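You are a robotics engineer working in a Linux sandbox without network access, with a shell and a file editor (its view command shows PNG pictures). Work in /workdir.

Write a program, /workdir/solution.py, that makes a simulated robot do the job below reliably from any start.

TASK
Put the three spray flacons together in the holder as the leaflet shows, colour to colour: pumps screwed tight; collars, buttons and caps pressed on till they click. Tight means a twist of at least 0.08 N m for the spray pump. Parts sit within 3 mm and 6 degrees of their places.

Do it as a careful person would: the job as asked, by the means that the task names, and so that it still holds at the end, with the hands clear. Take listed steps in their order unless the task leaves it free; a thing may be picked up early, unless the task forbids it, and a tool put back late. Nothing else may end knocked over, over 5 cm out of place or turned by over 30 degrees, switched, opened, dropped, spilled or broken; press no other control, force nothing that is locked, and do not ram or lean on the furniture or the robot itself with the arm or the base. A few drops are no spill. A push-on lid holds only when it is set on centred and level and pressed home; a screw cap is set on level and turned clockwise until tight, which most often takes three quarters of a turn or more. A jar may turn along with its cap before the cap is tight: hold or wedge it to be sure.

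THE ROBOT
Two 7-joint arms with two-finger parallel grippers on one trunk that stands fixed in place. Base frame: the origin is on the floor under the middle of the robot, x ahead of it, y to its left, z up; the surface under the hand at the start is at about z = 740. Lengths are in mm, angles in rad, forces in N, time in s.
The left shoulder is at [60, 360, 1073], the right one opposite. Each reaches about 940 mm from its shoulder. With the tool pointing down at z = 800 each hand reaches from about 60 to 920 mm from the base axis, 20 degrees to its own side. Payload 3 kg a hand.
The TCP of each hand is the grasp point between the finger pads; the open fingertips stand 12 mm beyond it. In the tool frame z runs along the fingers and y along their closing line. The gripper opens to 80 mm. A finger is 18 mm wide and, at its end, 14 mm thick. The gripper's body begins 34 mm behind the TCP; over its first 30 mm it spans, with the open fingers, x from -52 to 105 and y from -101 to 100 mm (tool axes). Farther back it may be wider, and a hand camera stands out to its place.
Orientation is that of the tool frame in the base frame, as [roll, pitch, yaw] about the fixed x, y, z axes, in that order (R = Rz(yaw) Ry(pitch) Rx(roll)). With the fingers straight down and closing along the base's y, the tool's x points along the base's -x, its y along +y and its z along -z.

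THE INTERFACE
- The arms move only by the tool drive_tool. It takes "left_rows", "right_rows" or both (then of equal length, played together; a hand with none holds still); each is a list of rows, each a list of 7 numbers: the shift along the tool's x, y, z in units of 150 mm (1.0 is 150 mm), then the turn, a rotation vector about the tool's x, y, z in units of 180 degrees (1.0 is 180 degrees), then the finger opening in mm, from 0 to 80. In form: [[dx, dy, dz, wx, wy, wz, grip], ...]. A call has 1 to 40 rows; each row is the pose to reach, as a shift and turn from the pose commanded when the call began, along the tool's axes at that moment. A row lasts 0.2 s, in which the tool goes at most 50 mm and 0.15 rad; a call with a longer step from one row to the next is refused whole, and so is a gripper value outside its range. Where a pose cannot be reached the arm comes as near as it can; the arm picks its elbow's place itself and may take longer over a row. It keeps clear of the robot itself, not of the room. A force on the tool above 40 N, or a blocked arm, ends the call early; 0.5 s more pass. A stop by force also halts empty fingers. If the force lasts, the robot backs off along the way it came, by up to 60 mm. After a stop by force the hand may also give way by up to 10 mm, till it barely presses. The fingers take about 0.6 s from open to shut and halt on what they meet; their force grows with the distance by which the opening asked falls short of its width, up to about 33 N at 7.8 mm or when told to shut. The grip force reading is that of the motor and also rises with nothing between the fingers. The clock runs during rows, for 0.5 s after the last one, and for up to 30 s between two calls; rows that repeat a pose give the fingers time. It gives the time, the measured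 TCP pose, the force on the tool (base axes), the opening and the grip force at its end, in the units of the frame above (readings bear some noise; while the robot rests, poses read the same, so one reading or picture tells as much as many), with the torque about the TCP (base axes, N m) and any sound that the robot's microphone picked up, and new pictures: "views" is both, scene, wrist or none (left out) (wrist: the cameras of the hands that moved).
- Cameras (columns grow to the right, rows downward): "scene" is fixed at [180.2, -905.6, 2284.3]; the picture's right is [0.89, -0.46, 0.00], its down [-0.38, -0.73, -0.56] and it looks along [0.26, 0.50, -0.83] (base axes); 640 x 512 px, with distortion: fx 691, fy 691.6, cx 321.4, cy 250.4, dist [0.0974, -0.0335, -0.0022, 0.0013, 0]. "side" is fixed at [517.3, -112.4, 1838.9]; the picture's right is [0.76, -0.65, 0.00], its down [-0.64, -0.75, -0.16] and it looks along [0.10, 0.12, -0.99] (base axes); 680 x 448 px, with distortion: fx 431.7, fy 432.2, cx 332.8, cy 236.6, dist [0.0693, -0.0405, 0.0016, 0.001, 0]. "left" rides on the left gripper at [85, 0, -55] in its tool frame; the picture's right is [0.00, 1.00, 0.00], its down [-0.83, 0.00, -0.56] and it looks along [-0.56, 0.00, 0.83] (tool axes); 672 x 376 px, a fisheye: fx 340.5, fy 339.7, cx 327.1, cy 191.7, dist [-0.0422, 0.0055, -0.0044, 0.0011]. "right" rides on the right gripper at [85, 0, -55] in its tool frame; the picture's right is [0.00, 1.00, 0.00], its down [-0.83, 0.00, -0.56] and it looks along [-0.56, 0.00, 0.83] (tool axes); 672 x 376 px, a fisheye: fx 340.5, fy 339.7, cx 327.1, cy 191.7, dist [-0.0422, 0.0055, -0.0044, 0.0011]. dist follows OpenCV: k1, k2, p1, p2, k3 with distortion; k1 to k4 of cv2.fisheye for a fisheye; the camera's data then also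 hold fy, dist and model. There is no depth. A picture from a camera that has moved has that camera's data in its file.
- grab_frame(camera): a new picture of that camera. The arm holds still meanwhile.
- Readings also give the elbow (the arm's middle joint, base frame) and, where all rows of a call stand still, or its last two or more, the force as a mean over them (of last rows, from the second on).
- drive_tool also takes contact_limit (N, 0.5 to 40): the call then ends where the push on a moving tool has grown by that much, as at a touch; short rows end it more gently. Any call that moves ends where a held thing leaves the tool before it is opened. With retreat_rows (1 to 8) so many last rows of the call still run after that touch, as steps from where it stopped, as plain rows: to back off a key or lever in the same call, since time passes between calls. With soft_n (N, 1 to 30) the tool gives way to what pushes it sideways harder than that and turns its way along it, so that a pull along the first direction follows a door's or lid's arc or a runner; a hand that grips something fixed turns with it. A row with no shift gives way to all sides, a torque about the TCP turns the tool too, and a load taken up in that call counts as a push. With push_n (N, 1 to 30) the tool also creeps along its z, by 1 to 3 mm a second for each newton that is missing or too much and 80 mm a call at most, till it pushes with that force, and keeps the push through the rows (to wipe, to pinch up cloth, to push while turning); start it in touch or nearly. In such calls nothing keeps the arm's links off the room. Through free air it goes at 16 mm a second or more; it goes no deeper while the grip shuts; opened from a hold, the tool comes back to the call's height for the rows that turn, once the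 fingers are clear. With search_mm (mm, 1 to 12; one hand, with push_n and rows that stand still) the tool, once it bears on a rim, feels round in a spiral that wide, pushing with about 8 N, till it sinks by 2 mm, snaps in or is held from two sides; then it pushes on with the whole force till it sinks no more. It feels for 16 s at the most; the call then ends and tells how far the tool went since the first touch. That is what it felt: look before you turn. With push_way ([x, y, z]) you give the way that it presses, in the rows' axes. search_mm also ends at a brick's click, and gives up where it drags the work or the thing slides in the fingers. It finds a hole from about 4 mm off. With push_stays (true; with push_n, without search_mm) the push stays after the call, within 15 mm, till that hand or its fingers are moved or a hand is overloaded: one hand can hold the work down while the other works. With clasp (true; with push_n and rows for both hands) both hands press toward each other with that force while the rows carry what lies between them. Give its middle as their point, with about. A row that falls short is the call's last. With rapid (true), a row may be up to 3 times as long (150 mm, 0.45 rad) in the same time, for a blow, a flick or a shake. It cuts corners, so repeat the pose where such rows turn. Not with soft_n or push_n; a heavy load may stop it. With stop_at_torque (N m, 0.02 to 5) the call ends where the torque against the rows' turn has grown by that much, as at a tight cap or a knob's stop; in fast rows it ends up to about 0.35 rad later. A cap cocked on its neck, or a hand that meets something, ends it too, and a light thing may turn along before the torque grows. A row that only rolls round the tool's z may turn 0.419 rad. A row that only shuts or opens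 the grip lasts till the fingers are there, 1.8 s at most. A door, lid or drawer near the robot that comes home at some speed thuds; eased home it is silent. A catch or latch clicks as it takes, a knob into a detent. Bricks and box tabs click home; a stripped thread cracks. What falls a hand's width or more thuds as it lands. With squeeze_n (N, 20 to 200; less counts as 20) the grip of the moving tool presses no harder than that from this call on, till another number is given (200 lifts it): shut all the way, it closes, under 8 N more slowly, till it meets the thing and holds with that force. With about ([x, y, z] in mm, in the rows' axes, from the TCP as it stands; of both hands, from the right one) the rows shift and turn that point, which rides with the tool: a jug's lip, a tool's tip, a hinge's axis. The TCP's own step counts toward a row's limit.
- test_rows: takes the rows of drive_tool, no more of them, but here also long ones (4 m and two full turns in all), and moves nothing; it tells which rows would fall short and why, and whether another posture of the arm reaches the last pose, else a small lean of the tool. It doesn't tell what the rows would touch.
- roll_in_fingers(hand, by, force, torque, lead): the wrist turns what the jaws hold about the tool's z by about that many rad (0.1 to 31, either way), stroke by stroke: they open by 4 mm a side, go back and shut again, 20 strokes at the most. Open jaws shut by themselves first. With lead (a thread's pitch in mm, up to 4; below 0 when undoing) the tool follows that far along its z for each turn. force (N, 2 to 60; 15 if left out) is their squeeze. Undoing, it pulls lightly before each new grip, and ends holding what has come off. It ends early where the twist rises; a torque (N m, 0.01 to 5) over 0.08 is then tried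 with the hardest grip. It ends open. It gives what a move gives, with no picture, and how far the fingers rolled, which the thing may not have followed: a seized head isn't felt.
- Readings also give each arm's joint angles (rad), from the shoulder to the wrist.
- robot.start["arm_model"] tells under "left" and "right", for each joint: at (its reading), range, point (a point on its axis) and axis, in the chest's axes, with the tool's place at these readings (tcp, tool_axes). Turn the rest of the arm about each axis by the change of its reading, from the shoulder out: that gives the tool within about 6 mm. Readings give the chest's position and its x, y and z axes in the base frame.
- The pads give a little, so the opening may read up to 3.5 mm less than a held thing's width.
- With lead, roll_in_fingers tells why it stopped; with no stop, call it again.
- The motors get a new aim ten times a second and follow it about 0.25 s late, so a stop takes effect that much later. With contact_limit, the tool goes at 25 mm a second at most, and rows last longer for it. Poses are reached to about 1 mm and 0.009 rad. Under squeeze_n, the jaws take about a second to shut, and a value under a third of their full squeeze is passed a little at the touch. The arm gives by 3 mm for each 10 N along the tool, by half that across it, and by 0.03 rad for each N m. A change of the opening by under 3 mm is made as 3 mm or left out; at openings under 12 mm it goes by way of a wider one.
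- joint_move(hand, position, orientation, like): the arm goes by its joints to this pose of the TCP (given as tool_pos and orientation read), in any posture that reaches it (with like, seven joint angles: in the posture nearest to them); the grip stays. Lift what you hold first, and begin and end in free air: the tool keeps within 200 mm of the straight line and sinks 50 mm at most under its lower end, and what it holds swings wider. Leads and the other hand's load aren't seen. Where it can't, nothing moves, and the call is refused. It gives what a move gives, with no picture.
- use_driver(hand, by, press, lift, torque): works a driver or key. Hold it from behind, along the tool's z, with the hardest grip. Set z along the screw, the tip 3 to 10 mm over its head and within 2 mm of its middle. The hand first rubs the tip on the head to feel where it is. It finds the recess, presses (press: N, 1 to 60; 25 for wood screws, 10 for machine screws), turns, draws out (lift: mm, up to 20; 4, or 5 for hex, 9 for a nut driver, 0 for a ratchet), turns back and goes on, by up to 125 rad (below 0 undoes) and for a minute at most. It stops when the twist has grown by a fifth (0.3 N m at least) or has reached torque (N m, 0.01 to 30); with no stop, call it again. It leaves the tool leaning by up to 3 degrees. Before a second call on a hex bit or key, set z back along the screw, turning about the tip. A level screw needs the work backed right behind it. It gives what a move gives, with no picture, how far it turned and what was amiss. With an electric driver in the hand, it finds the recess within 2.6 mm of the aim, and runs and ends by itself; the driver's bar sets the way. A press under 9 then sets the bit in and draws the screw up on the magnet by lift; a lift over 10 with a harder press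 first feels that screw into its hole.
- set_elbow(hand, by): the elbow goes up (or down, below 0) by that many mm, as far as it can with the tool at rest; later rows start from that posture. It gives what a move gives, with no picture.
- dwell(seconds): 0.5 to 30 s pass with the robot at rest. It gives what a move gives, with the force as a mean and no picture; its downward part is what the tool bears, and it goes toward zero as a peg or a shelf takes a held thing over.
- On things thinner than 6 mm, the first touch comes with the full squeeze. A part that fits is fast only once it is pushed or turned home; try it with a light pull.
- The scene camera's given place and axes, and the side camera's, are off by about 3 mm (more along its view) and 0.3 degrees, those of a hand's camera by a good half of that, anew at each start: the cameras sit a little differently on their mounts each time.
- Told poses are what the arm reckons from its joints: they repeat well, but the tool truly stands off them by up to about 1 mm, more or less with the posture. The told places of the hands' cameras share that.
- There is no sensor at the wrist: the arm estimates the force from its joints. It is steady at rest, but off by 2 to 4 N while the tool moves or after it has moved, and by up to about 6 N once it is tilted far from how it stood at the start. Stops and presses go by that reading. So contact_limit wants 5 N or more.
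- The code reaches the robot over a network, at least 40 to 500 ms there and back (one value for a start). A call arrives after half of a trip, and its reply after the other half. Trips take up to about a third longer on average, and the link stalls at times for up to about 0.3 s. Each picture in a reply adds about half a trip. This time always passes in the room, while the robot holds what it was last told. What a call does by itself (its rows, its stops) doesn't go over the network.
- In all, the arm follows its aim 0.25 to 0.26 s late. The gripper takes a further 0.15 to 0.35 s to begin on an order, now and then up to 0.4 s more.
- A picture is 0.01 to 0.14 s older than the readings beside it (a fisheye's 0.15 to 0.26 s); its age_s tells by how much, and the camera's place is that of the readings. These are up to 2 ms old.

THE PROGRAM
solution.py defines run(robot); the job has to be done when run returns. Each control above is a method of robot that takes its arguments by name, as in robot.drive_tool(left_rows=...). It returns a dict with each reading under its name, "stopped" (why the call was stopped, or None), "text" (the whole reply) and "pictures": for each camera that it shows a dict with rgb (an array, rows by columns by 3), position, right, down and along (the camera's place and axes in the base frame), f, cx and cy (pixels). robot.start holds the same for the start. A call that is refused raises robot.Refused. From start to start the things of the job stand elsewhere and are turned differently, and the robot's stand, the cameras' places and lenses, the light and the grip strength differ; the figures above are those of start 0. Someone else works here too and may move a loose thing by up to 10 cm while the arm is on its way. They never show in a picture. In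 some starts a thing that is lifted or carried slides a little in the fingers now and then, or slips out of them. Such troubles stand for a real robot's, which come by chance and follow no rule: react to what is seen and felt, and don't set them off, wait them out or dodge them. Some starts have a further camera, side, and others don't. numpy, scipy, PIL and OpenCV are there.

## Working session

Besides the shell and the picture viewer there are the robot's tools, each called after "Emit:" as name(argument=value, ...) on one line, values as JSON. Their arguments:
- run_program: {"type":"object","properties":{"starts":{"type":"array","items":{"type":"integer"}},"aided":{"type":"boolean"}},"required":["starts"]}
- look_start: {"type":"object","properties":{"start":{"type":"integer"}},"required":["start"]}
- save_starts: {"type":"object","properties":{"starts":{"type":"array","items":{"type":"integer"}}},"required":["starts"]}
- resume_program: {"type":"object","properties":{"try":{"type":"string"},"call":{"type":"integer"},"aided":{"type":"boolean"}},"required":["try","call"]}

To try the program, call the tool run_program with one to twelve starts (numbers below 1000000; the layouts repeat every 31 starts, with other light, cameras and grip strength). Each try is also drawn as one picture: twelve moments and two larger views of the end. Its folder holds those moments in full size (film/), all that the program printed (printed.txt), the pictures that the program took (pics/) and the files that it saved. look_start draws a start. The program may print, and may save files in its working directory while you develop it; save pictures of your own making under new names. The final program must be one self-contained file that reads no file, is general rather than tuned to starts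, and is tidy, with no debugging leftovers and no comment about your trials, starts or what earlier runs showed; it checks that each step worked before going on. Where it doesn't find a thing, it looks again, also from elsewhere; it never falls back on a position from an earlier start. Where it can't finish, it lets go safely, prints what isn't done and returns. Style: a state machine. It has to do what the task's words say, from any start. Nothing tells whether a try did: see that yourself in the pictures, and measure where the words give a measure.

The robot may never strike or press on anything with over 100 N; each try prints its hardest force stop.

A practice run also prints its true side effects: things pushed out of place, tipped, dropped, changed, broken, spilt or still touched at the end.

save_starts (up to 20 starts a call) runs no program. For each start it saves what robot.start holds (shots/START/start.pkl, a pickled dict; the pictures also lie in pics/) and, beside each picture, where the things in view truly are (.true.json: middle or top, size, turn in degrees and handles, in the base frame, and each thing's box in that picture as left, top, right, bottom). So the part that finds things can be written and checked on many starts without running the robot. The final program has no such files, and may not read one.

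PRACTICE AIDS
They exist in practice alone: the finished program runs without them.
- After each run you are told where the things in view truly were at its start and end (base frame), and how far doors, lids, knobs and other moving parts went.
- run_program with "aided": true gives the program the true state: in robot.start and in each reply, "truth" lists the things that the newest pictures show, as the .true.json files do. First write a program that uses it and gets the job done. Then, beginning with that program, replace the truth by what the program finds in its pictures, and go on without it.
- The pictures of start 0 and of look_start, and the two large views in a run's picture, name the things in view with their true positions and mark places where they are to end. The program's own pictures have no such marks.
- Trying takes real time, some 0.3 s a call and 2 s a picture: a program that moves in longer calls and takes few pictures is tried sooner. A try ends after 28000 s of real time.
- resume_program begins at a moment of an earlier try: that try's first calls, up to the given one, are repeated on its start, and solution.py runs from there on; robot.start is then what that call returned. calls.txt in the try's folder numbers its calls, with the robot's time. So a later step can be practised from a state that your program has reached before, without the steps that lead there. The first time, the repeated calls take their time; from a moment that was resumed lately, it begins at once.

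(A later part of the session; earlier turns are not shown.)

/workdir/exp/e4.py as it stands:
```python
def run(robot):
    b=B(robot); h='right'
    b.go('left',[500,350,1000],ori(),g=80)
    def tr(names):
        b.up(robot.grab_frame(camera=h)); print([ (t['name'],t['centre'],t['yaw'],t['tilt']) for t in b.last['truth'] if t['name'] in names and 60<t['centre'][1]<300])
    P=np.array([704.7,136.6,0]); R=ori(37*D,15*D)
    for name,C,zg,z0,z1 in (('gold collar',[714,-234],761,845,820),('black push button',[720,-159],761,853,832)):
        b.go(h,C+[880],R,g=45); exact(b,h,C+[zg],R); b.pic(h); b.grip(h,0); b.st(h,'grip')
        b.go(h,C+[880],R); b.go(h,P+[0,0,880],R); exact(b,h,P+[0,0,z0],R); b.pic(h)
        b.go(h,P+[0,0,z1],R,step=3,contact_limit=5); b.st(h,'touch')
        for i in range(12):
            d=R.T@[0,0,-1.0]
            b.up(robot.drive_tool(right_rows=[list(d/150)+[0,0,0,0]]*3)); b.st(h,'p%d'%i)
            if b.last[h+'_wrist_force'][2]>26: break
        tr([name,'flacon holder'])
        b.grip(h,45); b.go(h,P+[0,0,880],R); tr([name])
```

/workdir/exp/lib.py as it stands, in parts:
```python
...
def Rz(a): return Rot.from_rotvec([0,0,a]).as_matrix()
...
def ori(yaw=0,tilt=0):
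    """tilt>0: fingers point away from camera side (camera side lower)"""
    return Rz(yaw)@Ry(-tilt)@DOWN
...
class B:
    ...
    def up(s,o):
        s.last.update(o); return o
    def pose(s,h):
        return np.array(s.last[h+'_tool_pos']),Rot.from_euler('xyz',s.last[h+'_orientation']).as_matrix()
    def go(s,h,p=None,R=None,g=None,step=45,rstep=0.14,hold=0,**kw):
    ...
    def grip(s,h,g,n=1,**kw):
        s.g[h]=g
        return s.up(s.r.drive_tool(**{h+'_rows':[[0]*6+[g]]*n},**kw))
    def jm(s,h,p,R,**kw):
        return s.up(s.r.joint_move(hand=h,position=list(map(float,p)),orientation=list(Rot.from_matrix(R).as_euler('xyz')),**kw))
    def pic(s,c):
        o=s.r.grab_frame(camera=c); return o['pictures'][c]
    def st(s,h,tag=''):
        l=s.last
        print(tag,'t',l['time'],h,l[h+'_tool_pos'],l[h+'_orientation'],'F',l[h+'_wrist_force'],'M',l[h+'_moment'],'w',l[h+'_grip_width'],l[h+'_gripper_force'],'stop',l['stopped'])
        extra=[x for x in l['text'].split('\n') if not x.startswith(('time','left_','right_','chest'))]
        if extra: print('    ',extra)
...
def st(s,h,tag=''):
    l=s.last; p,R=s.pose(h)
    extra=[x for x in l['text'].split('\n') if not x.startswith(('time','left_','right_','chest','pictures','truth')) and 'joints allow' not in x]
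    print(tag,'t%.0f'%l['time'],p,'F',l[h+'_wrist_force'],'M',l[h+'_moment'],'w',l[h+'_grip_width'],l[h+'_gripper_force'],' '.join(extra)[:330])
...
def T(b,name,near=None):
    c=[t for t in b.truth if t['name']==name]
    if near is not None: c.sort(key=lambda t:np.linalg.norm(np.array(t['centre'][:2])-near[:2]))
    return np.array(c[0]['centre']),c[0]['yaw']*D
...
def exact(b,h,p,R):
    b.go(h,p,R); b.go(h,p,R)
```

View /workdir/runs/009_start1/film.png

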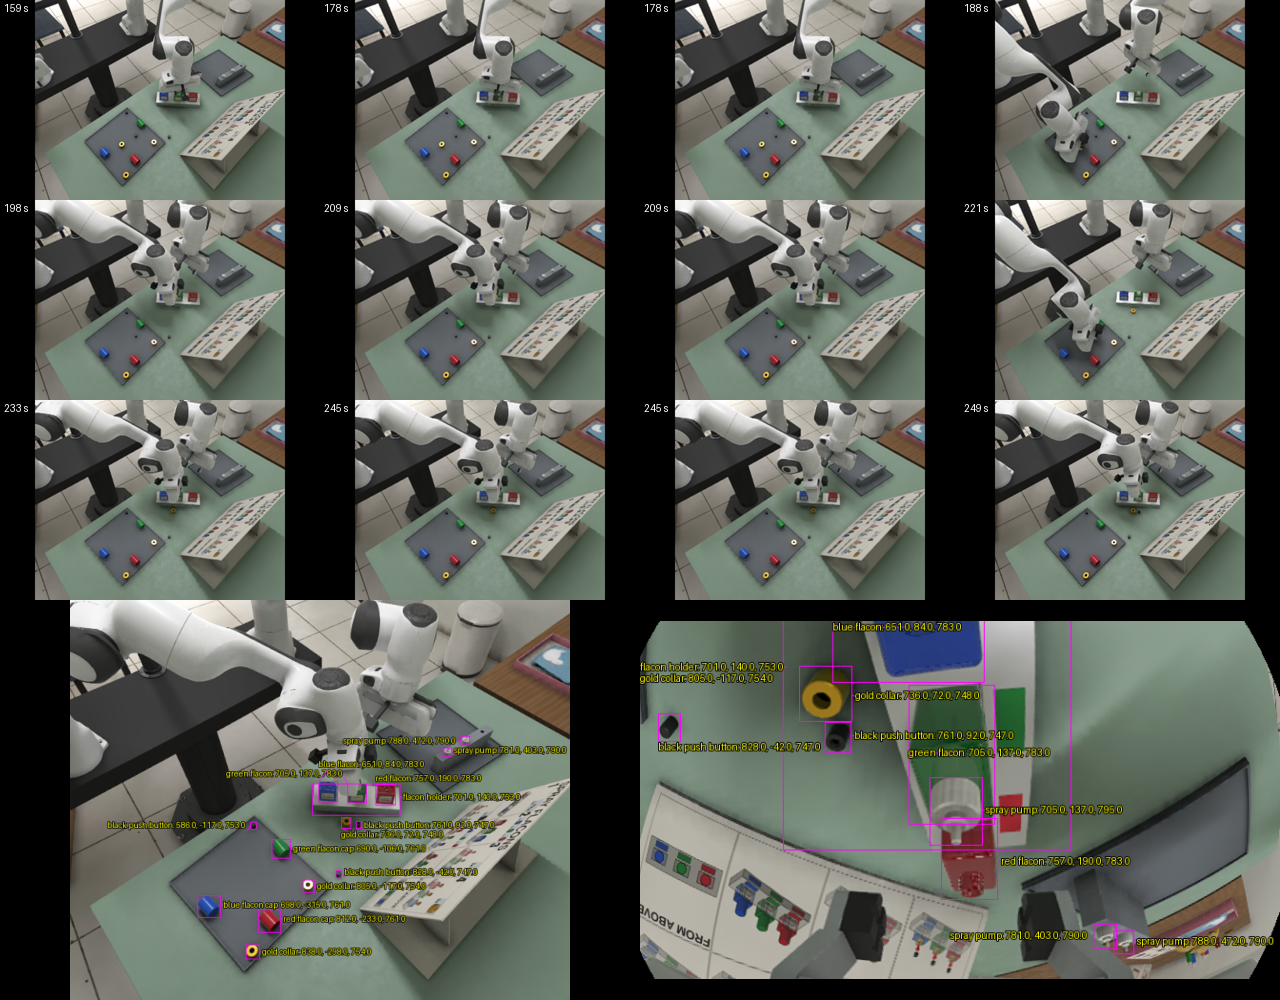

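```bash
cd /workdir; python3 - <<'E'
s=open('exp/e4.py').read()
s=s.replace("b.go('left',[500,350,1000],ori(),g=80)","b.jm('left',[400,600,1050],ori(),like=[-0.5,-0.2,0,2.2,0,1.1,-0.5]); b.st('left')")
s=s.replace("R=ori(37*D,15*D)","R=ori(25*D,15*D)").replace("range(12)","range(14)").replace("[0,0,-1.0]","[0,0,-1.5]")
s=s.replace("b.st(h,'p%d'%i)","print(i,b.pose(h)[0],b.last[h+'_wrist_force'],b.last.get('sound',''),b.last['stopped'] or '')")
s=s.replace("if b.last[h+'_wrist_force'][2]>26: break","if b.last[h+'_wrist_force'][2]>26 or 'click' in b.last['text']: b.st(h); break")
open('exp/e4.py','w').write(s)
E
cat exp/lib.py exp/e4.py > solution.py
```

```text
(no output)
```

Emit:
resume_program(try="008_start1", call=70, aided=true)

```text
start 1: the program ran to its end; ended at 260 s after 59 calls; force stops 1, the hardest at 40 N; side effects: none; picture: runs/010_start1/film.png
truly, at the start (base frame, mm): flacon holder middle [701.0, 140.0, 753.0], turned -135.0 degrees; red flacon middle [608.0, 508.0, 783.0], turned -165.0 degrees; green flacon middle [729.0, 553.0, 783.0], turned 134.0 degrees; blue flacon middle [645.0, 405.0, 783.0], turned -165.0 degrees; spray pump middle [795.0, 542.0, 790.0], turned -96.0 degrees; gold collar middle [714.0, -234.0, 754.0], turned -141.0 degrees; black push button middle [585.0, -116.0, 753.0], turned -78.0 degrees; red flacon cap middle [811.0, -230.0, 761.0], turned -176.0 degrees; spray pump middle [788.0, 472.0, 790.0], turned -96.0 degrees; gold collar middle [837.0, -297.0, 754.0], turned -104.0 degrees; black push button middle [720.0, -159.0, 753.0], turned 11.0 degrees; green flacon cap middle [689.0, -102.0, 761.0], turned -3.0 degrees; spray pump middle [781.0, 403.0, 790.0], turned -96.0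 degrees; gold collar middle [804.0, -117.0, 754.0], turned -118.0 degrees; black push button middle [828.0, -42.0, 747.0], turned 68.0 degrees; blue flacon cap middle [697.0, -312.0, 761.0], turned 40.0 degrees
truly, at the end (base frame, mm): flacon holder middle [702.0, 141.0, 753.0], turned -135.0 degrees; red flacon middle [758.0, 190.0, 783.0], turned -135.0 degrees; green flacon middle [705.0, 138.0, 783.0], turned -135.0 degrees; blue flacon middle [651.0, 84.0, 783.0], turned -135.0 degrees; spray pump middle [705.0, 138.0, 795.0], turned -93.0 degrees; gold collar middle [705.0, 138.0, 818.0], turned -140.0 degrees; black push button middle [585.0, -116.0, 753.0], turned -78.0 degrees; red flacon cap middle [812.0, -234.0, 761.0], turned -86.0 degrees; spray pump middle [788.0, 472.0, 790.0], turned -96.0 degrees; gold collar middle [838.0, -296.0, 754.0], turned -104.0 degrees; black push button middle [705.0, 138.0, 836.0], turned 9.0 degrees; green flacon cap middle [689.0, -106.0, 761.0], turned -93.0 degrees; spray pump middle [781.0, 403.0, 790.0], turned -96.0 degrees; gold collar middle [805.0, -116.0, 754.0], turned -118.0 degrees; black push button middle [828.0, -42.0, 747.0], turned 68.0 degrees; blue flacon cap middle [698.0, -309.0, 761.0], turned 95.0 degrees
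 t184 [ 400.1  600.4 1050.3] F [1.5, 0.2, 0.3] M [0.14, 0.01, 0.02] w 30.9 0.2 
grip t191 [ 714.1 -234.1  760.5] F [0.3, 1.1, 0.2] M [-0.01, -0.01, 0.14] w 23.1 37.3 
touch t199 [704.6 136.5 826. ] F [0.3, 0.9, 0.4] M [-0.06, 0.13, 0.11] w 23.1 36.9 stopped in row 8 (right hand): the force on the tool changed by as much as was asked; the commanded pose now lies on the row's line, as far along as the tool got
0 [704.6 136.6 825.9] [0.6, 0.9, 1.9]  
1 [704.8 136.7 825.8] [-0.1, 0.4, 5.0]  
2 [704.7 136.7 825.8] [0.9, 1.0, 5.8]  
3 [705.  137.  825.8] [-1.2, -1.0, 9.0]  
4 [705.1 137.  825.7] [-0.6, -0.1, 9.9]  
5 [705.1 137.  825.7] [-1.0, -0.6, 11.2]  
6 [705.3 136.9 825.5] [-2.2, -1.6, 14.5]  
7 [705.4 137.  825.4] [-2.9, -2.3, 16.1]  
8 [705.5 137.1 825.4] [-4.2, -3.0, 18.8]  
9 [705.6 137.2 825.3] [-4.8, -3.6, 20.6]  
10 [705.5 137.2 825.2] [-3.8, -2.5, 21.2]  
11 [705.  137.1 824.5] [-5.1, -5.2, 23.6]  
12 [705.1 137.2 824.5] [-7.4, -5.7, 25.5]  
13 [705.2 137.3 824.6] [-7.7, -7.9, 28.6]  
 t218 [705.2 137.3 824.6] F [-7.7, -7.9, 28.6] M [-0.24, 0.16, 0.13] w 23.1 37.1 
[('flacon holder', [701.0, 141.0, 753.0], -135.0, 0), ('gold collar', [705.0, 138.0, 818.0], -140.0, 0)]
[('gold collar', [705.0, 138.0, 818.0], -140.0, 0)]
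grip t230 [ 720.  -159.4  761.6] F [0.3, 1.6, -0.9] M [-0.01, -0.12, 0.29] w 12.0 36.9 stops so far: 1, the hardest at 40 N
touch t237 [704.7 137.2 845.9] F [1.5, 0.7, 1.0] M [-0.07, 0.03, 0.24] w 12.0 36.6 stops so far: 1, the hardest at 40 N stopped in row 6 (right hand): the force on the tool changed by as much as was asked; the commanded pose now lies on the row's line, as far along as the tool got
0 [704.3 136.8 845.7] [1.9, 0.9, 4.0]  
1 [704.5 137.2 845.7] [1.4, 0.6, 5.2]  
2 [704.4 137.1 845.6] [1.7, 1.2, 6.5]  
3 [704.2 136.9 844.9] [-1.1, -1.0, 8.5]  
4 [704.3 137.  844.9] [-1.5, -1.5, 9.9]  
5 [704.6 137.2 844.9] [-2.2, -2.2, 12.5]  
6 [704.4 137.  844.8] [-2.2, -1.9, 13.6]  
7 [704.4 137.  844.8] [-2.6, -2.2, 16.4]  
8 [704.5 137.  844.8] [-3.2, -2.7, 17.9]  
9 [704.6 137.1 844.7] [-3.8, -3.3, 19.2]  
10 [705.2 137.6 844.4] [-3.8, -3.6, 21.5]  
11 [705.3 137.6 843.7] [-3.3, -3.2, 22.1]  
12 [705.2 137.4 843.1] [-3.9, -3.4, 23.0]  
13 [705.5 137.5 843. ] [-4.8, -4.0, 25.3]  
[('flacon holder', [702.0, 141.0, 753.0], -135.0, 0), ('black push button', [706.0, 138.0, 836.0], 9.0, 1)]
[('black push button', [705.0, 138.0, 836.0], 9.0, 0)]
```

```bash
cd /workdir; grep -n "" runs/010_start1/calls.txt | sed -n '1,14p' | tr '\n' ';'; cat > exp/e5.py <<'E'
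def run(robot):
    b=B(robot); h='right'; b.g[h]=0
    def tr(names):
        b.up(robot.grab_frame(camera=h)); print([ (t['name'],t['centre'],t['yaw'],t['tilt']) for t in b.last['truth'] if t['name'] in names and 60<t['centre'][1]<300])
    P=np.array([704.7,136.6,0]); R=ori(25*D,15*D)
    way=list(R.T@[0,0,-1.0])
    def press(name):
        for f in (6,10,14,18,22,26,30):
            b.grip(h,0,5,push_n=f,push_way=way); b.st(h,'push%d'%f)
        tr([name,'flacon holder'])
        b.grip(h,45); b.go(h,P+[0,0,880],R); tr([name])
    b.st(h)
    press('gold collar')
    C=[720,-159]
    b.go(h,C+[880],R,g=45); b.go(h,C+[775],R); b.go(h,C+[762],R,step=5); b.grip(h,0); b.st(h,'grip')
    b.go(h,C+[880],R); b.go(h,P+[0,0,880],R); exact(b,h,P+[0,0,855],R); b.pic(h)
    b.go(h,P+[0,0,835],R,step=3,contact_limit=5); b.st(h,'touch')
    press('black push button')
E
cat exp/lib.py exp/e5.py > solution.py; sed -n '70,90p' runs/010_start1/calls.txt | tr '\n' ';'
```

```text
1:1 1.7 s drive_tool;2:2 3.8 s drive_tool;3:3 4.9 s drive_tool;4:4 6.0 s drive_tool;5:5 7.1 s drive_tool;6:6 8.9 s drive_tool;7:7 10.3 s drive_tool;8:8 12.6 s drive_tool;9:9 13.7 s drive_tool;10:10 14.7 s drive_tool;11:11 14.9 s grab_frame;12:12 17.3 s drive_tool;13:13 18.6 s drive_tool;14:14 19.9 s drive_tool;70 179.5 s drive_tool;71 184.2 s joint_move;72 186.7 s drive_tool;73 188.1 s drive_tool;74 189.0 s drive_tool;75 189.3 s grab_frame;76 190.8 s drive_tool;77 192.2 s drive_tool;78 194.8 s drive_tool;79 195.8 s drive_tool;80 196.8 s drive_tool;81 197.0 s grab_frame;82 199.4 s drive_tool;83 200.8 s drive_tool;84 202.1 s drive_tool;85 203.4 s drive_tool;86 204.8 s drive_tool;87 206.1 s drive_tool;88 207.5 s drive_tool;89 208.8 s drive_tool;90 210.1 s drive_tool;
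```

Emit:
resume_program(try="010_start1", call=82, aided=true)

```text
start 1: the program ran to its end; ended at 247 s after 32 calls; force stops 0; side effects: none; picture: runs/011_start1/film.png
truly, at the start (base frame, mm): flacon holder middle [701.0, 140.0, 753.0], turned -135.0 degrees; red flacon middle [608.0, 508.0, 783.0], turned -165.0 degrees; green flacon middle [729.0, 553.0, 783.0], turned 134.0 degrees; blue flacon middle [645.0, 405.0, 783.0], turned -165.0 degrees; spray pump middle [795.0, 542.0, 790.0], turned -96.0 degrees; gold collar middle [714.0, -234.0, 754.0], turned -141.0 degrees; black push button middle [585.0, -116.0, 753.0], turned -78.0 degrees; red flacon cap middle [811.0, -230.0, 761.0], turned -176.0 degrees; spray pump middle [788.0, 472.0, 790.0], turned -96.0 degrees; gold collar middle [837.0, -297.0, 754.0], turned -104.0 degrees; black push button middle [720.0, -159.0, 753.0], turned 11.0 degrees; green flacon cap middle [689.0, -102.0, 761.0], turned -3.0 degrees; spray pump middle [781.0, 403.0, 790.0], turned -96.0 degrees; gold collar middle [804.0, -117.0, 754.0], turned -118.0 degrees; black push button middle [828.0, -42.0, 747.0], turned 68.0 degrees; blue flacon cap middle [697.0, -312.0, 761.0], turned 40.0 degrees
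truly, at the end (base frame, mm): flacon holder middle [702.0, 141.0, 753.0], turned -135.0 degrees; red flacon middle [758.0, 190.0, 783.0], turned -135.0 degrees; green flacon middle [705.0, 138.0, 783.0], turned -135.0 degrees; blue flacon middle [651.0, 84.0, 783.0], turned -135.0 degrees; spray pump middle [705.0, 138.0, 795.0], turned -93.0 degrees; gold collar middle [705.0, 138.0, 819.0], turned -139.0 degrees; black push button middle [585.0, -116.0, 753.0], turned -78.0 degrees; red flacon cap middle [812.0, -234.0, 760.0], turned -86.0 degrees; spray pump middle [788.0, 472.0, 790.0], turned -96.0 degrees; gold collar middle [838.0, -297.0, 754.0], turned -104.0 degrees; black push button middle [705.0, 138.0, 836.0], turned 8.0 degrees; green flacon cap middle [689.0, -106.0, 760.0], turned -93.0 degrees; spray pump middle [781.0, 403.0, 790.0], turned -96.0 degrees; gold collar middle [805.0, -117.0, 754.0], turned -118.0 degrees; black push button middle [828.0, -42.0, 747.0], turned 68.0 degrees; blue flacon cap middle [697.0, -309.0, 761.0], turned 95.0 degrees
 t199 [704.5 136.5 825.7] F [0.3, 0.9, 0.4] M [-0.06, 0.13, 0.11] w 23.1 37.6 stopped in row 8 (right hand): the force on the tool changed by as much as was asked; the commanded pose now lies on the row's line, as far along as the tool got
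push6 t201 [705.  137.  825.5] F [-1.0, -1.0, 6.1] M [-0.05, 0.09, 0.1] w 23.1 36.8 
push10 t203 [705.  136.9 825.5] F [-0.9, -0.5, 9.5] M [-0.07, 0.08, 0.09] w 23.1 36.8 
push14 t205 [705.2 137.1 825.6] F [-2.9, -2.2, 14.2] M [-0.11, 0.12, 0.07] w 23.1 36.3 
push18 t206 [705.4 137.3 825.5] F [-4.6, -3.5, 17.5] M [-0.12, 0.14, 0.05] w 23.1 37.0 
push22 t208 [705.5 137.6 825.6] F [-6.3, -5.0, 21.7] M [-0.09, 0.12, 0.07] w 23.1 37.2 
push26 t210 [705.4 137.6 824.6] F [-8.2, -7.9, 26.5] M [-0.17, -0.05, 0.15] w 23.1 37.1 heard: snap
push30 t212 [705.5 137.7 824.6] F [-9.5, -9.0, 29.7] M [-0.2, -0.02, 0.17] w 23.1 37.0 
[('flacon holder', [701.0, 141.0, 753.0], -135.0, 0), ('gold collar', [705.0, 138.0, 818.0], -140.0, 1)]
[('gold collar', [705.0, 137.0, 819.0], -140.0, 0)]
grip t223 [ 720.1 -158.9  762.2] F [0.9, 0.6, 0.1] M [-0.07, 0.04, 0.05] w 12.0 36.7 
touch t231 [704.7 137.3 845.3] F [-0.8, 0.0, -1.7] M [0.07, -0.05, 0.32] w 12.0 37.2 heard: snap stopped in row 7 (right hand): the force on the tool changed by as much as was asked; the commanded pose now lies on the row's line, as far along as the tool got
push6 t233 [705.5 137.3 845.5] F [-2.9, -2.3, 6.2] M [0.02, -0.06, 0.14] w 12.0 37.1 
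push10 t234 [705.7 137.5 845.5] F [-4.0, -3.3, 9.9] M [-0.03, -0.15, 0.21] w 12.0 37.0 
push14 t236 [705.7 137.4 845.4] F [-4.3, -3.8, 14.1] M [0.01, -0.15, 0.23] w 12.0 36.9 
push18 t238 [706.2 137.7 845.4] F [-5.2, -4.6, 18.2] M [0.02, -0.18, 0.23] w 12.0 37.0 
push22 t240 [706.2 137.7 844.4] F [-4.6, -4.7, 21.5] M [-0.04, -0.1, 0.22] w 12.0 36.7 
push26 t241 [706.2 137.7 843.1] F [-5.1, -6.5, 25.5] M [-0.01, -0.01, 0.21] w 12.0 37.5 
push30 t243 [706.6 138.2 841.3] F [-6.1, -7.2, 29.5] M [-0.26, 0.09, 0.17] w 12.0 37.7 
[('flacon holder', [702.0, 141.0, 753.0], -135.0, 0), ('black push button', [706.0, 138.0, 836.0], 8.0, 1)]
[('black push button', [705.0, 138.0, 836.0], 8.0, 0)]
```

```bash
cd /workdir; cat > exp/e6.py <<'E'
def run(robot):
    b=B(robot); h='right'; b.g[h]=0
    def tr(names):
        b.up(robot.grab_frame(camera=h)); print([ (t['centre'],t['yaw'],t['tilt']) for t in b.last['truth'] if t['name'] in names and 60<t['centre'][1]<300])
    P=np.array([704.7,136.6,0]); R=ori(25*D,15*D)
    way=list(R.T@[0,0,-1.0])
    def probe(z0,z1,offs):
        for d in offs:
            Q=P+Rz(25*D)@[d[0],d[1],0]
            exact(b,h,Q+[0,0,z0],R)
            b.go(h,Q+[0,0,z1],R,step=2,contact_limit=5)
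            print(d,Rz(-25*D)@(b.pose(h)[0]-P),Rz(-25*D)@b.last[h+'_wrist_force'],b.last.get('heard'),bool(b.last['stopped']))
            b.go(h,b.pose(h)[0]+[0,0,15],R,step=5)
    probe(845,822,[(0,3.5),(0,-3.5),(3.5,0),(0,2.5),(2.5,0),(-2.5,0),(0,1.5),(0,-1.5),(1.5,0)])
    tr(['gold collar','flacon holder'])
    exact(b,h,P+[0,0,845],R); b.go(h,P+[0,0,822],R,step=2,contact_limit=5)
    b.grip(h,0,10,push_n=28,push_way=way,soft_n=3); b.st(h,'soft')
    tr(['gold collar','flacon holder'])
    b.grip(h,45); b.go(h,P+[0,0,880],R)
    C=[720,-159]
    b.go(h,C+[880],R,g=45); b.go(h,C+[775],R); b.go(h,C+[762],R,step=5); b.grip(h,0); b.st(h,'grip')
    b.go(h,C+[880],R); b.go(h,P+[0,0,880],R)
    probe(856,846.5,[(0,3.5),(3.5,0),(0,2.5),(0,-2.5),(2.5,0),(-2.5,0),(0,1.5),(0,-1.5),(1.5,0),(-1.5,0)])
    tr(['black push button','flacon holder'])
E
cat exp/lib.py exp/e6.py > solution.py
```

```text
(no output)
```

Emit:
resume_program(try="010_start1", call=78, aided=true)

```text
start 1: the program ran to its end; ended at 320 s after 91 calls; force stops 0; side effects: sp button is still touched; picture: runs/012_start1/film.png
truly, at the start (base frame, mm): flacon holder middle [701.0, 140.0, 753.0], turned -135.0 degrees; red flacon middle [608.0, 508.0, 783.0], turned -165.0 degrees; green flacon middle [729.0, 553.0, 783.0], turned 134.0 degrees; blue flacon middle [645.0, 405.0, 783.0], turned -165.0 degrees; spray pump middle [795.0, 542.0, 790.0], turned -96.0 degrees; gold collar middle [714.0, -234.0, 754.0], turned -141.0 degrees; black push button middle [585.0, -116.0, 753.0], turned -78.0 degrees; red flacon cap middle [811.0, -230.0, 761.0], turned -176.0 degrees; spray pump middle [788.0, 472.0, 790.0], turned -96.0 degrees; gold collar middle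 [837.0, -297.0, 754.0], turned -104.0 degrees; black push button middle [720.0, -159.0, 753.0], turned 11.0 degrees; green flacon cap middle [689.0, -102.0, 761.0], turned -3.0 degrees; spray pump middle [781.0, 403.0, 790.0], turned -96.0 degrees; gold collar middle [804.0, -117.0, 754.0], turned -118.0 degrees; black push button middle [828.0, -42.0, 747.0], turned 68.0 degrees; blue flacon cap middle [697.0, -312.0, 761.0], turned 40.0 degrees
truly, at the end (base frame, mm): flacon holder middle [701.0, 140.0, 753.0], turned -135.0 degrees; red flacon middle [757.0, 190.0, 783.0], turned -135.0 degrees; green flacon middle [705.0, 137.0, 783.0], turned -135.0 degrees; blue flacon middle [651.0, 84.0, 783.0], turned -135.0 degrees; spray pump middle [705.0, 137.0, 795.0], turned -93.0 degrees; gold collar middle [705.0, 138.0, 818.0], turned -140.0 degrees; black push button middle [585.0, -116.0, 753.0], turned -78.0 degrees; red flacon cap middle [812.0, -234.0, 760.0], turned -86.0 degrees; spray pump middle [788.0, 472.0, 790.0], turned -96.0 degrees; gold collar middle [838.0, -297.0, 754.0], turned -104.0 degrees; black push button middle [704.0, 137.0, 853.0], turned 11.0 degrees; green flacon cap middle [689.0, -106.0, 760.0], turned -93.0 degrees; spray pump middle [781.0, 403.0, 790.0], turned -96.0 degrees; gold collar middle [805.0, -117.0, 754.0], turned -118.0 degrees; black push button middle [828.0, -42.0, 747.0], turned 68.0 degrees; blue flacon cap middle [697.0, -309.0, 761.0], turned 95.0 degrees
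(0, 3.5) [  0.53   3.5  838.1 ] [2.08 0.91 0.6 ] None True
(0, -3.5) [  0.36  -3.26 838.2 ] [ 1.03 -0.15  0.1 ] None True
(3.5, 0) [  3.88   0.51 838.  ] [ 0.77 -0.25  0.4 ] None True
(0, 2.5) [  0.13   1.93 837.4 ] [ 1.56  0.04 -0.2 ] None True
(2.5, 0) [  2.83  -0.55 838.1 ] [ 1.61 -0.09  0.6 ] None True
(-2.5, 0) [ -2.12   0.66 838.2 ] [0.6  0.82 0.3 ] None True
(0, 1.5) [  0.42   1.13 836.8 ] [0.08 0.4  0.4 ] None True
(0, -1.5) [ -0.11  -0.72 836.6 ] [-0.06  0.58 -0.9 ] None True
(1.5, 0) [  1.35  -0.19 837.2 ] [1.1 0.7 0. ] None True
[([701.0, 140.0, 753.0], -135.0, 0), ([706.0, 137.0, 845.0], -140.0, 0)]
soft t253 [704.8 137.1 824.3] F [-1.8, -1.5, 27.8] M [0.06, 0.2, 0.19] w 23.1 37.4 heard: snap
[([701.0, 140.0, 753.0], -135.0, 0), ([705.0, 137.0, 818.0], -140.0, 0)]
grip t263 [ 719.9 -158.6  761. ] F [1.4, 0.5, -0.1] M [-0.1, 0.09, 0.42] w 12.0 37.2 
(0, 3.5) [  0.08   3.72 849.5 ] [ 0.99 -0.24  1.  ] snap True
(3.5, 0) [  3.76  -0.21 849.6 ] [1.65 0.22 0.2 ] snap True
(0, 2.5) [  0.34   2.38 848.3 ] [-0.16 -0.59  2.7 ] snap False
(0, -2.5) [  0.39  -2.72 849.5 ] [0.48 0.55 0.1 ] snap True
(2.5, 0) [  2.19  -0.03 848.5 ] [-0.73  0.56  2.2 ] snap False
(-2.5, 0) [ -2.14  -0.1  849.4 ] [0.68 1.45 0.3 ] snap True
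(0, 1.5) [ -0.52   1.01 847.  ] [1.06 0.39 0.  ] snap False
(0, -1.5) [  0.31  -1.69 849.6 ] [-0.67 -0.02  4.  ] snap False
(1.5, 0) [  1.44  -0.23 847.8 ] [0.2 0.9 2.3] snap False
(-1.5, 0) [ -1.12   0.19 846.6 ] [0.08 0.4  0.2 ] snap False
[([701.0, 140.0, 753.0], -135.0, 0), ([704.0, 137.0, 852.0], 11.0, 0)]
```

```bash
cd /workdir; sed -i 's/s.last.update(o); return o/s.last.pop("heard",None); s.last.update(o); return o/' exp/lib.py; cat > exp/e7.py <<'E'
def run(robot):
    b=B(robot); h='left'; b.g[h]=30
    def tr():
        b.up(robot.grab_frame(camera=h)); print('   ',[ (t['centre'],t['yaw'],t['tilt']) for t in b.last['truth'] if t['name'] in('spray pump','green flacon','flacon holder') and t['centre'][1]<300])
    o=robot.test_rows(left_rows=[[0,0,-0.3,0,0,0,30],[-2.5,0,-0.3,0,0,0,30],[0,0,-0.3,0,0,0.9,30]]); print({k:v for k,v in o.items()})
    P=np.array([704.6,136.7,0])
    b.grip(h,34); b.go(h,P+[0,0,900]); b.jm(h,P+[0,0,900],ori(20*D,20*D),like=[0.3,0.8,0,1.2,0,0.8,0.7])
    b.go(h,P+[0,0,850],ori(20*D,20*D)); b.go(h,P+[0,0,827.5],ori(20*D,20*D),step=5); b.go(h,P+[0,0,827.5],ori(20*D,20*D))
    b.grip(h,0,squeeze_n=20); b.st(h,'grip')
    def turn(a,n,**kw):
        p,R=b.pose(h); w=R.T@[0,0,1.]
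        b.up(robot.drive_tool(left_rows=[[0,0,0]+list(w*a*i/n/np.pi)+[0] for i in range(1,n+1)],**kw))
        l=b.last; print('turn',a,b.pose(h)[0],round(Rot.from_matrix(b.pose(h)[1]@R.T).as_rotvec()[2],3),l[h+'_wrist_force'],l[h+'_moment'],l[h+'_gripper_force'],l.get('heard'),(l['stopped'] or '')[:60])
    turn(0.5,10); tr()
    for k in range(9): turn(-0.12,3)
    tr()
    b.grip(h,0,squeeze_n=200); b.st(h,'hard')
    for k in range(5): turn(-0.12,3)
    tr()
E
cat exp/lib.py exp/e7.py > solution.py
```

```text
(no output)
```

Emit:
resume_program(try="008_start1", call=68, aided=true)

```text
start 1: the program ran to its end; ended at 218 s after 27 calls; force stops 0; side effects: sp pump is still touched; picture: runs/013_start1/film.png
truly, at the start (base frame, mm): flacon holder middle [701.0, 140.0, 753.0], turned -135.0 degrees; red flacon middle [608.0, 508.0, 783.0], turned -165.0 degrees; green flacon middle [729.0, 553.0, 783.0], turned 134.0 degrees; blue flacon middle [645.0, 405.0, 783.0], turned -165.0 degrees; spray pump middle [795.0, 542.0, 790.0], turned -96.0 degrees; gold collar middle [714.0, -234.0, 754.0], turned -141.0 degrees; black push button middle [585.0, -116.0, 753.0], turned -78.0 degrees; red flacon cap middle [811.0, -230.0, 761.0], turned -176.0 degrees; spray pump middle [788.0, 472.0, 790.0], turned -96.0 degrees; gold collar middle [837.0, -297.0, 754.0], turned -104.0 degrees; black push button middle [720.0, -159.0, 753.0], turned 11.0 degrees; green flacon cap middle [689.0, -102.0, 761.0], turned -3.0 degrees; spray pump middle [781.0, 403.0, 790.0], turned -96.0 degrees; gold collar middle [804.0, -117.0, 754.0], turned -118.0 degrees; black push button middle [828.0, -42.0, 747.0], turned 68.0 degrees; blue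 flacon cap middle [697.0, -312.0, 761.0], turned 40.0 degrees
truly, at the end (base frame, mm): flacon holder middle [701.0, 140.0, 753.0], turned -135.0 degrees; red flacon middle [757.0, 189.0, 783.0], turned -135.0 degrees; green flacon middle [705.0, 137.0, 784.0], turned -137.0 degrees; blue flacon middle [651.0, 84.0, 783.0], turned -135.0 degrees; spray pump middle [705.0, 137.0, 796.0], turned -98.0 degrees; gold collar middle [714.0, -234.0, 754.0], turned -141.0 degrees; black push button middle [585.0, -116.0, 753.0], turned -78.0 degrees; red flacon cap middle [811.0, -230.0, 761.0], turned -176.0 degrees; spray pump middle [788.0, 472.0, 790.0], turned -96.0 degrees; gold collar middle [837.0, -297.0, 754.0], turned -104.0 degrees; black push button middle [720.0, -159.0, 753.0], turned 11.0 degrees; green flacon cap middle [689.0, -102.0, 761.0], turned -3.0 degrees; spray pump middle [781.0, 403.0, 790.0], turned -96.0 degrees; gold collar middle [804.0, -117.0, 754.0], turned -118.0 degrees; black push button middle [828.0, -42.0, 747.0], turned 68.0 degrees; blue flacon cap middle [697.0, -312.0, 761.0], turned 40.0 degrees
 cap', 'centre': [689.0, -102.0, 761.0], 'size': [30.0, 30.0, 38.0], 'yaw': -3.0, 'tilt': 90, 'foot_top_z': [746.0, 776.0]}, {'name': 'spray pump', 'centre': [781.0, 403.0, 790.0], 'size': [20.0, 20.0, 78.0], 'yaw': -96.0, 'tilt': 0, 'foot_top_z': [751.0, 829.0]}, {'name': 'gold collar', 'centre': [804.0, -117.0, 754.0], 'size': [24.0, 24.0, 16.0], 'yaw': -118.0, 'tilt': 0, 'foot_top_z': [746.0, 762.0]}, {'name': 'black push button', 'centre': [828.0, -42.0, 747.0], 'size': [13.0, 13.0, 14.0], 'yaw': 68.0, 'tilt': 0, 'foot_top_z': [740.0, 753.0]}, {'name': 'blue flacon cap', 'centre': [697.0, -312.0, 761.0], 'size': [30.0, 30.0, 38.0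], 'yaw': 40.0, 'tilt': 90, 'foot_top_z': [746.0, 776.0]}], 'pictures': {}}
grip t194 [704.4 136.7 828.3] F [1.2, 1.0, 1.5] M [0.01, 0.15, 0.06] w 18.9 17.8 
turn 0.5 [704.7 136.4 828.6] 0.5 [2.8, 1.2, 1.5] [-0.12, 0.43, 0.0] 18.8 None 
    [([701.0, 140.0, 753.0], -135.0, 0), ([705.0, 137.0, 784.0], -134.0, 0), ([705.0, 137.0, 796.0], -64.0, 0)]
turn -0.12 [704.3 136.6 828.5] -0.121 [3.1, 0.3, 1.5] [-0.17, 0.42, 0.01] 18.7 None 
turn -0.12 [704.3 136.7 828.5] -0.116 [2.5, -0.1, -0.9] [-0.12, 0.23, 0.01] 18.3 None 
turn -0.12 [703.8 136.7 828.5] -0.123 [0.1, 0.8, 2.7] [0.05, 0.17, -0.09] 17.7 None 
turn -0.12 [704.1 136.6 828.6] -0.116 [0.7, 2.0, 0.6] [-0.11, 0.1, 0.11] 17.4 None 
turn -0.12 [704.7 136.8 828.7] -0.119 [-0.3, 1.6, 2.2] [-0.14, 0.05, 0.16] 17.9 None 
turn -0.12 [704.5 136.7 828.5] -0.12 [0.0, 1.4, 1.0] [-0.08, 0.12, 0.36] 17.8 None 
turn -0.12 [704.9 136.5 828.7] -0.119 [0.2, 0.3, 0.2] [-0.02, -0.14, 0.21] 18.0 None 
turn -0.12 [704.6 137.1 828.3] -0.121 [1.2, 0.7, 0.0] [-0.1, -0.14, 0.06] 19.0 None 
turn -0.12 [704.7 136.8 828.4] -0.123 [0.6, 0.7, 0.9] [0.07, -0.04, 0.09] 19.1 None 
    [([701.0, 140.0, 753.0], -135.0, 0), ([705.0, 137.0, 784.0], -137.0, 1), ([705.0, 137.0, 796.0], -98.0, 1)]
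hard t211 [704.9 136.8 828.4] F [1.5, 0.4, 0.9] M [0.0, -0.03, 0.06] w 18.6 36.7 
turn -0.12 [704.9 136.8 828.6] -0.116 [0.0, 1.7, -0.2] [-0.21, -0.19, 0.04] 37.1 None 
turn -0.12 [704.6 137.  828.6] -0.114 [-1.3, 1.6, 2.2] [-0.08, -0.07, 0.14] 37.2 None 
turn -0.12 [704.8 137.1 828.5] -0.119 [0.1, 0.5, -0.8] [-0.28, -0.23, 0.08] 36.5 None 
turn -0.12 [704.6 136.9 828.5] -0.125 [0.2, 1.0, -0.1] [-0.2, -0.29, -0.01] 36.7 None 
turn -0.12 [704.9 137.5 828.5] -0.123 [-0.8, -0.6, -0.2] [0.06, -0.48, -0.15] 37.7 None 
    [([701.0, 140.0, 753.0], -135.0, 0), ([705.0, 137.0, 784.0], -137.0, 0), ([705.0, 137.0, 796.0], -98.0, 0)]
```

```bash
cd /workdir; head -c 900 runs/013_start1/printed.txt; cat > exp/e8.py <<'E'
def run(robot):
    b=B(robot); h='left'; b.g[h]=30
    def tr():
        b.up(robot.grab_frame(camera=h)); print('   ',[ (t['centre'],t['yaw'],t['tilt']) for t in b.last['truth'] if t['name'] in('spray pump','green flacon','flacon holder') and t['centre'][1]<300])
    P=np.array([704.6,136.7,0])
    b.go(h,P+[0,0,900]); b.jm(h,P+[0,0,900],ori(70*D),like=[0.3,0.8,0,1.2,0,0.8,1.5])
    b.go(h,P+[0,0,850],ori(70*D)); b.go(h,P+[0,0,826.5],ori(70*D),step=5); b.go(h,P+[0,0,826.5],ori(70*D))
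    def turn(a,n,**kw):
        b.up(robot.drive_tool(left_rows=[[0,0,0,0,0,a*i/n/np.pi,b.g[h]] for i in range(1,n+1)],**kw))
        l=b.last; print(l[h+'_moment'][2],l.get('heard') or '',end=' ')
    for k in range(4): turn(0.15,3)
    for sq in(20,30,200):
        b.grip(h,0,squeeze_n=sq); print('\ngrip',b.last[h+'_gripper_force'])
        for k in range(5): turn(0.15,3)
        tr()
    b.grip(h,34)
    for k in range(3): turn(0.15,3)
    for tq in (0.2,0.4,0.8):
        b.up(robot.roll_in_fingers(hand=h,by=1.0,force=15,lead=3,torque=tq)); b.st(h,'roll'); tr()
E
cat exp/lib.py exp/e8.py > solution.py
```

```text
{'stopped': None, 'text': 'left hand would fall short: row 3 (row 3: joint 7 at its end (1 is at the shoulder); short by 340.0 mm and 2.566 rad; another posture of the arm reaches the last pose)', 'left hand would fall short': 'row 3 (row 3: joint 7 at its end (1 is at the shoulder); short by 340.0 mm and 2.566 rad; another posture of the arm reaches the last pose)', 'truth': [{'name': 'flacon holder', 'centre': [701.0, 140.0, 753.0], 'size': [230.0, 72.0, 26.0], 'yaw': -135.0, 'tilt': 0, 'foot_top_z': [740.0, 766.0]}, {'name': 'red flacon', 'centre': [757.0, 190.0, 783.0], 'size': [46.0, 30.0, 75.0], 'yaw': -135.0, 'tilt': 0, 'foot_top_z': [746.0, 821.0]}, {'name': 'green flacon', 'centre': [705.0, 137.0, 783.0], 'size': [46.0, 30.0, 75.0], 'yaw': -134.0, 'tilt': 0, 'foot_top_z': [746.0, 821.0]}, {'name': 'blue flacon', 'centre': [651.0, 84.0, 783.0], 'size': [46.0, 30.0, 75.0], 'yaw': 
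```

Emit:
resume_program(try="008_start1", call=68, aided=true)

```text
start 1: the program ran to its end; ended at 257 s after 40 calls; force stops 0; side effects: none; picture: runs/014_start1/film.png
truly, at the start (base frame, mm): flacon holder middle [701.0, 140.0, 753.0], turned -135.0 degrees; red flacon middle [608.0, 508.0, 783.0], turned -165.0 degrees; green flacon middle [729.0, 553.0, 783.0], turned 134.0 degrees; blue flacon middle [645.0, 405.0, 783.0], turned -165.0 degrees; spray pump middle [795.0, 542.0, 790.0], turned -96.0 degrees; gold collar middle [714.0, -234.0, 754.0], turned -141.0 degrees; black push button middle [585.0, -116.0, 753.0], turned -78.0 degrees; red flacon cap middle [811.0, -230.0, 761.0], turned -176.0 degrees; spray pump middle [788.0, 472.0, 790.0], turned -96.0 degrees; gold collar middle [837.0, -297.0, 754.0], turned -104.0 degrees; black push button middle [720.0, -159.0, 753.0], turned 11.0 degrees; green flacon cap middle [689.0, -102.0, 761.0], turned -3.0 degrees; spray pump middle [781.0, 403.0, 790.0], turned -96.0 degrees; gold collar middle [804.0, -117.0, 754.0], turned -118.0 degrees; black push button middle [828.0, -42.0, 747.0], turned 68.0 degrees; blue flacon cap middle [697.0, -312.0, 761.0], turned 40.0 degrees
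truly, at the end (base frame, mm): flacon holder middle [701.0, 140.0, 753.0], turned -135.0 degrees; red flacon middle [757.0, 189.0, 783.0], turned -135.0 degrees; green flacon middle [705.0, 137.0, 783.0], turned -137.0 degrees; blue flacon middle [651.0, 84.0, 783.0], turned -135.0 degrees; spray pump middle [705.0, 137.0, 795.0], turned -98.0 degrees; gold collar middle [714.0, -234.0, 754.0], turned -141.0 degrees; black push button middle [585.0, -116.0, 753.0], turned -78.0 degrees; red flacon cap middle [811.0, -230.0, 761.0], turned -176.0 degrees; spray pump middle [788.0, 472.0, 790.0], turned -96.0 degrees; gold collar middle [837.0, -297.0, 754.0], turned -104.0 degrees; black push button middle [720.0, -159.0, 753.0], turned 11.0 degrees; green flacon cap middle [689.0, -102.0, 761.0], turned -3.0 degrees; spray pump middle [781.0, 403.0, 790.0], turned -96.0 degrees; gold collar middle [804.0, -117.0, 754.0], turned -118.0 degrees; black push button middle [828.0, -42.0, 747.0], turned 68.0 degrees; blue flacon cap middle [697.0, -312.0, 761.0], turned 40.0 degrees
-0.02  0.03  0.02  -0.09  
grip 17.7
-0.01  -0.06  -0.01  0.22  0.15      [([701.0, 140.0, 753.0], -135.0, 0), ([704.0, 137.0, 783.0], -137.0, 0), ([704.0, 137.0, 795.0], -98.0, 0)]

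grip 28.5
0.09  0.04  0.06  -0.24  -0.31      [([701.0, 140.0, 753.0], -135.0, 0), ([704.0, 137.0, 783.0], -137.0, 0), ([704.0, 137.0, 795.0], -98.0, 0)]

grip 28.6
0.11  -0.09  -0.11  0.01  0.08      [([701.0, 140.0, 753.0], -135.0, 0), ([704.0, 137.0, 784.0], -137.0, 0), ([704.0, 137.0, 796.0], -98.0, 0)]
-0.05  -0.18  0.07  roll t235 [704.2 137.  826.6] F [1.1, -1.3, -1.0] M [0.1, -0.26, -0.12] w 30.6 0.0 fingers rolled: 0.995 strokes: 1
    [([701.0, 140.0, 753.0], -135.0, 0), ([705.0, 137.0, 783.0], -137.0, 0), ([705.0, 137.0, 795.0], -98.0, 0)]
roll t243 [703.7 137.2 826.2] F [0.5, -0.6, 1.8] M [0.13, 0.0, -0.04] w 29.7 0.1 fingers rolled: 0.995 strokes: 1
    [([701.0, 140.0, 753.0], -135.0, 0), ([704.0, 137.0, 783.0], -137.0, 0), ([704.0, 137.0, 795.0], -98.0, 0)]
roll t256 [703.8 137.3 826.3] F [1.3, -1.0, 0.4] M [0.13, 0.0, -0.05] w 29.7 0.1 fingers rolled: 0.995 strokes: 1
    [([701.0, 140.0, 753.0], -135.0, 0), ([705.0, 137.0, 783.0], -137.0, 0), ([705.0, 137.0, 795.0], -98.0, 0)]
```

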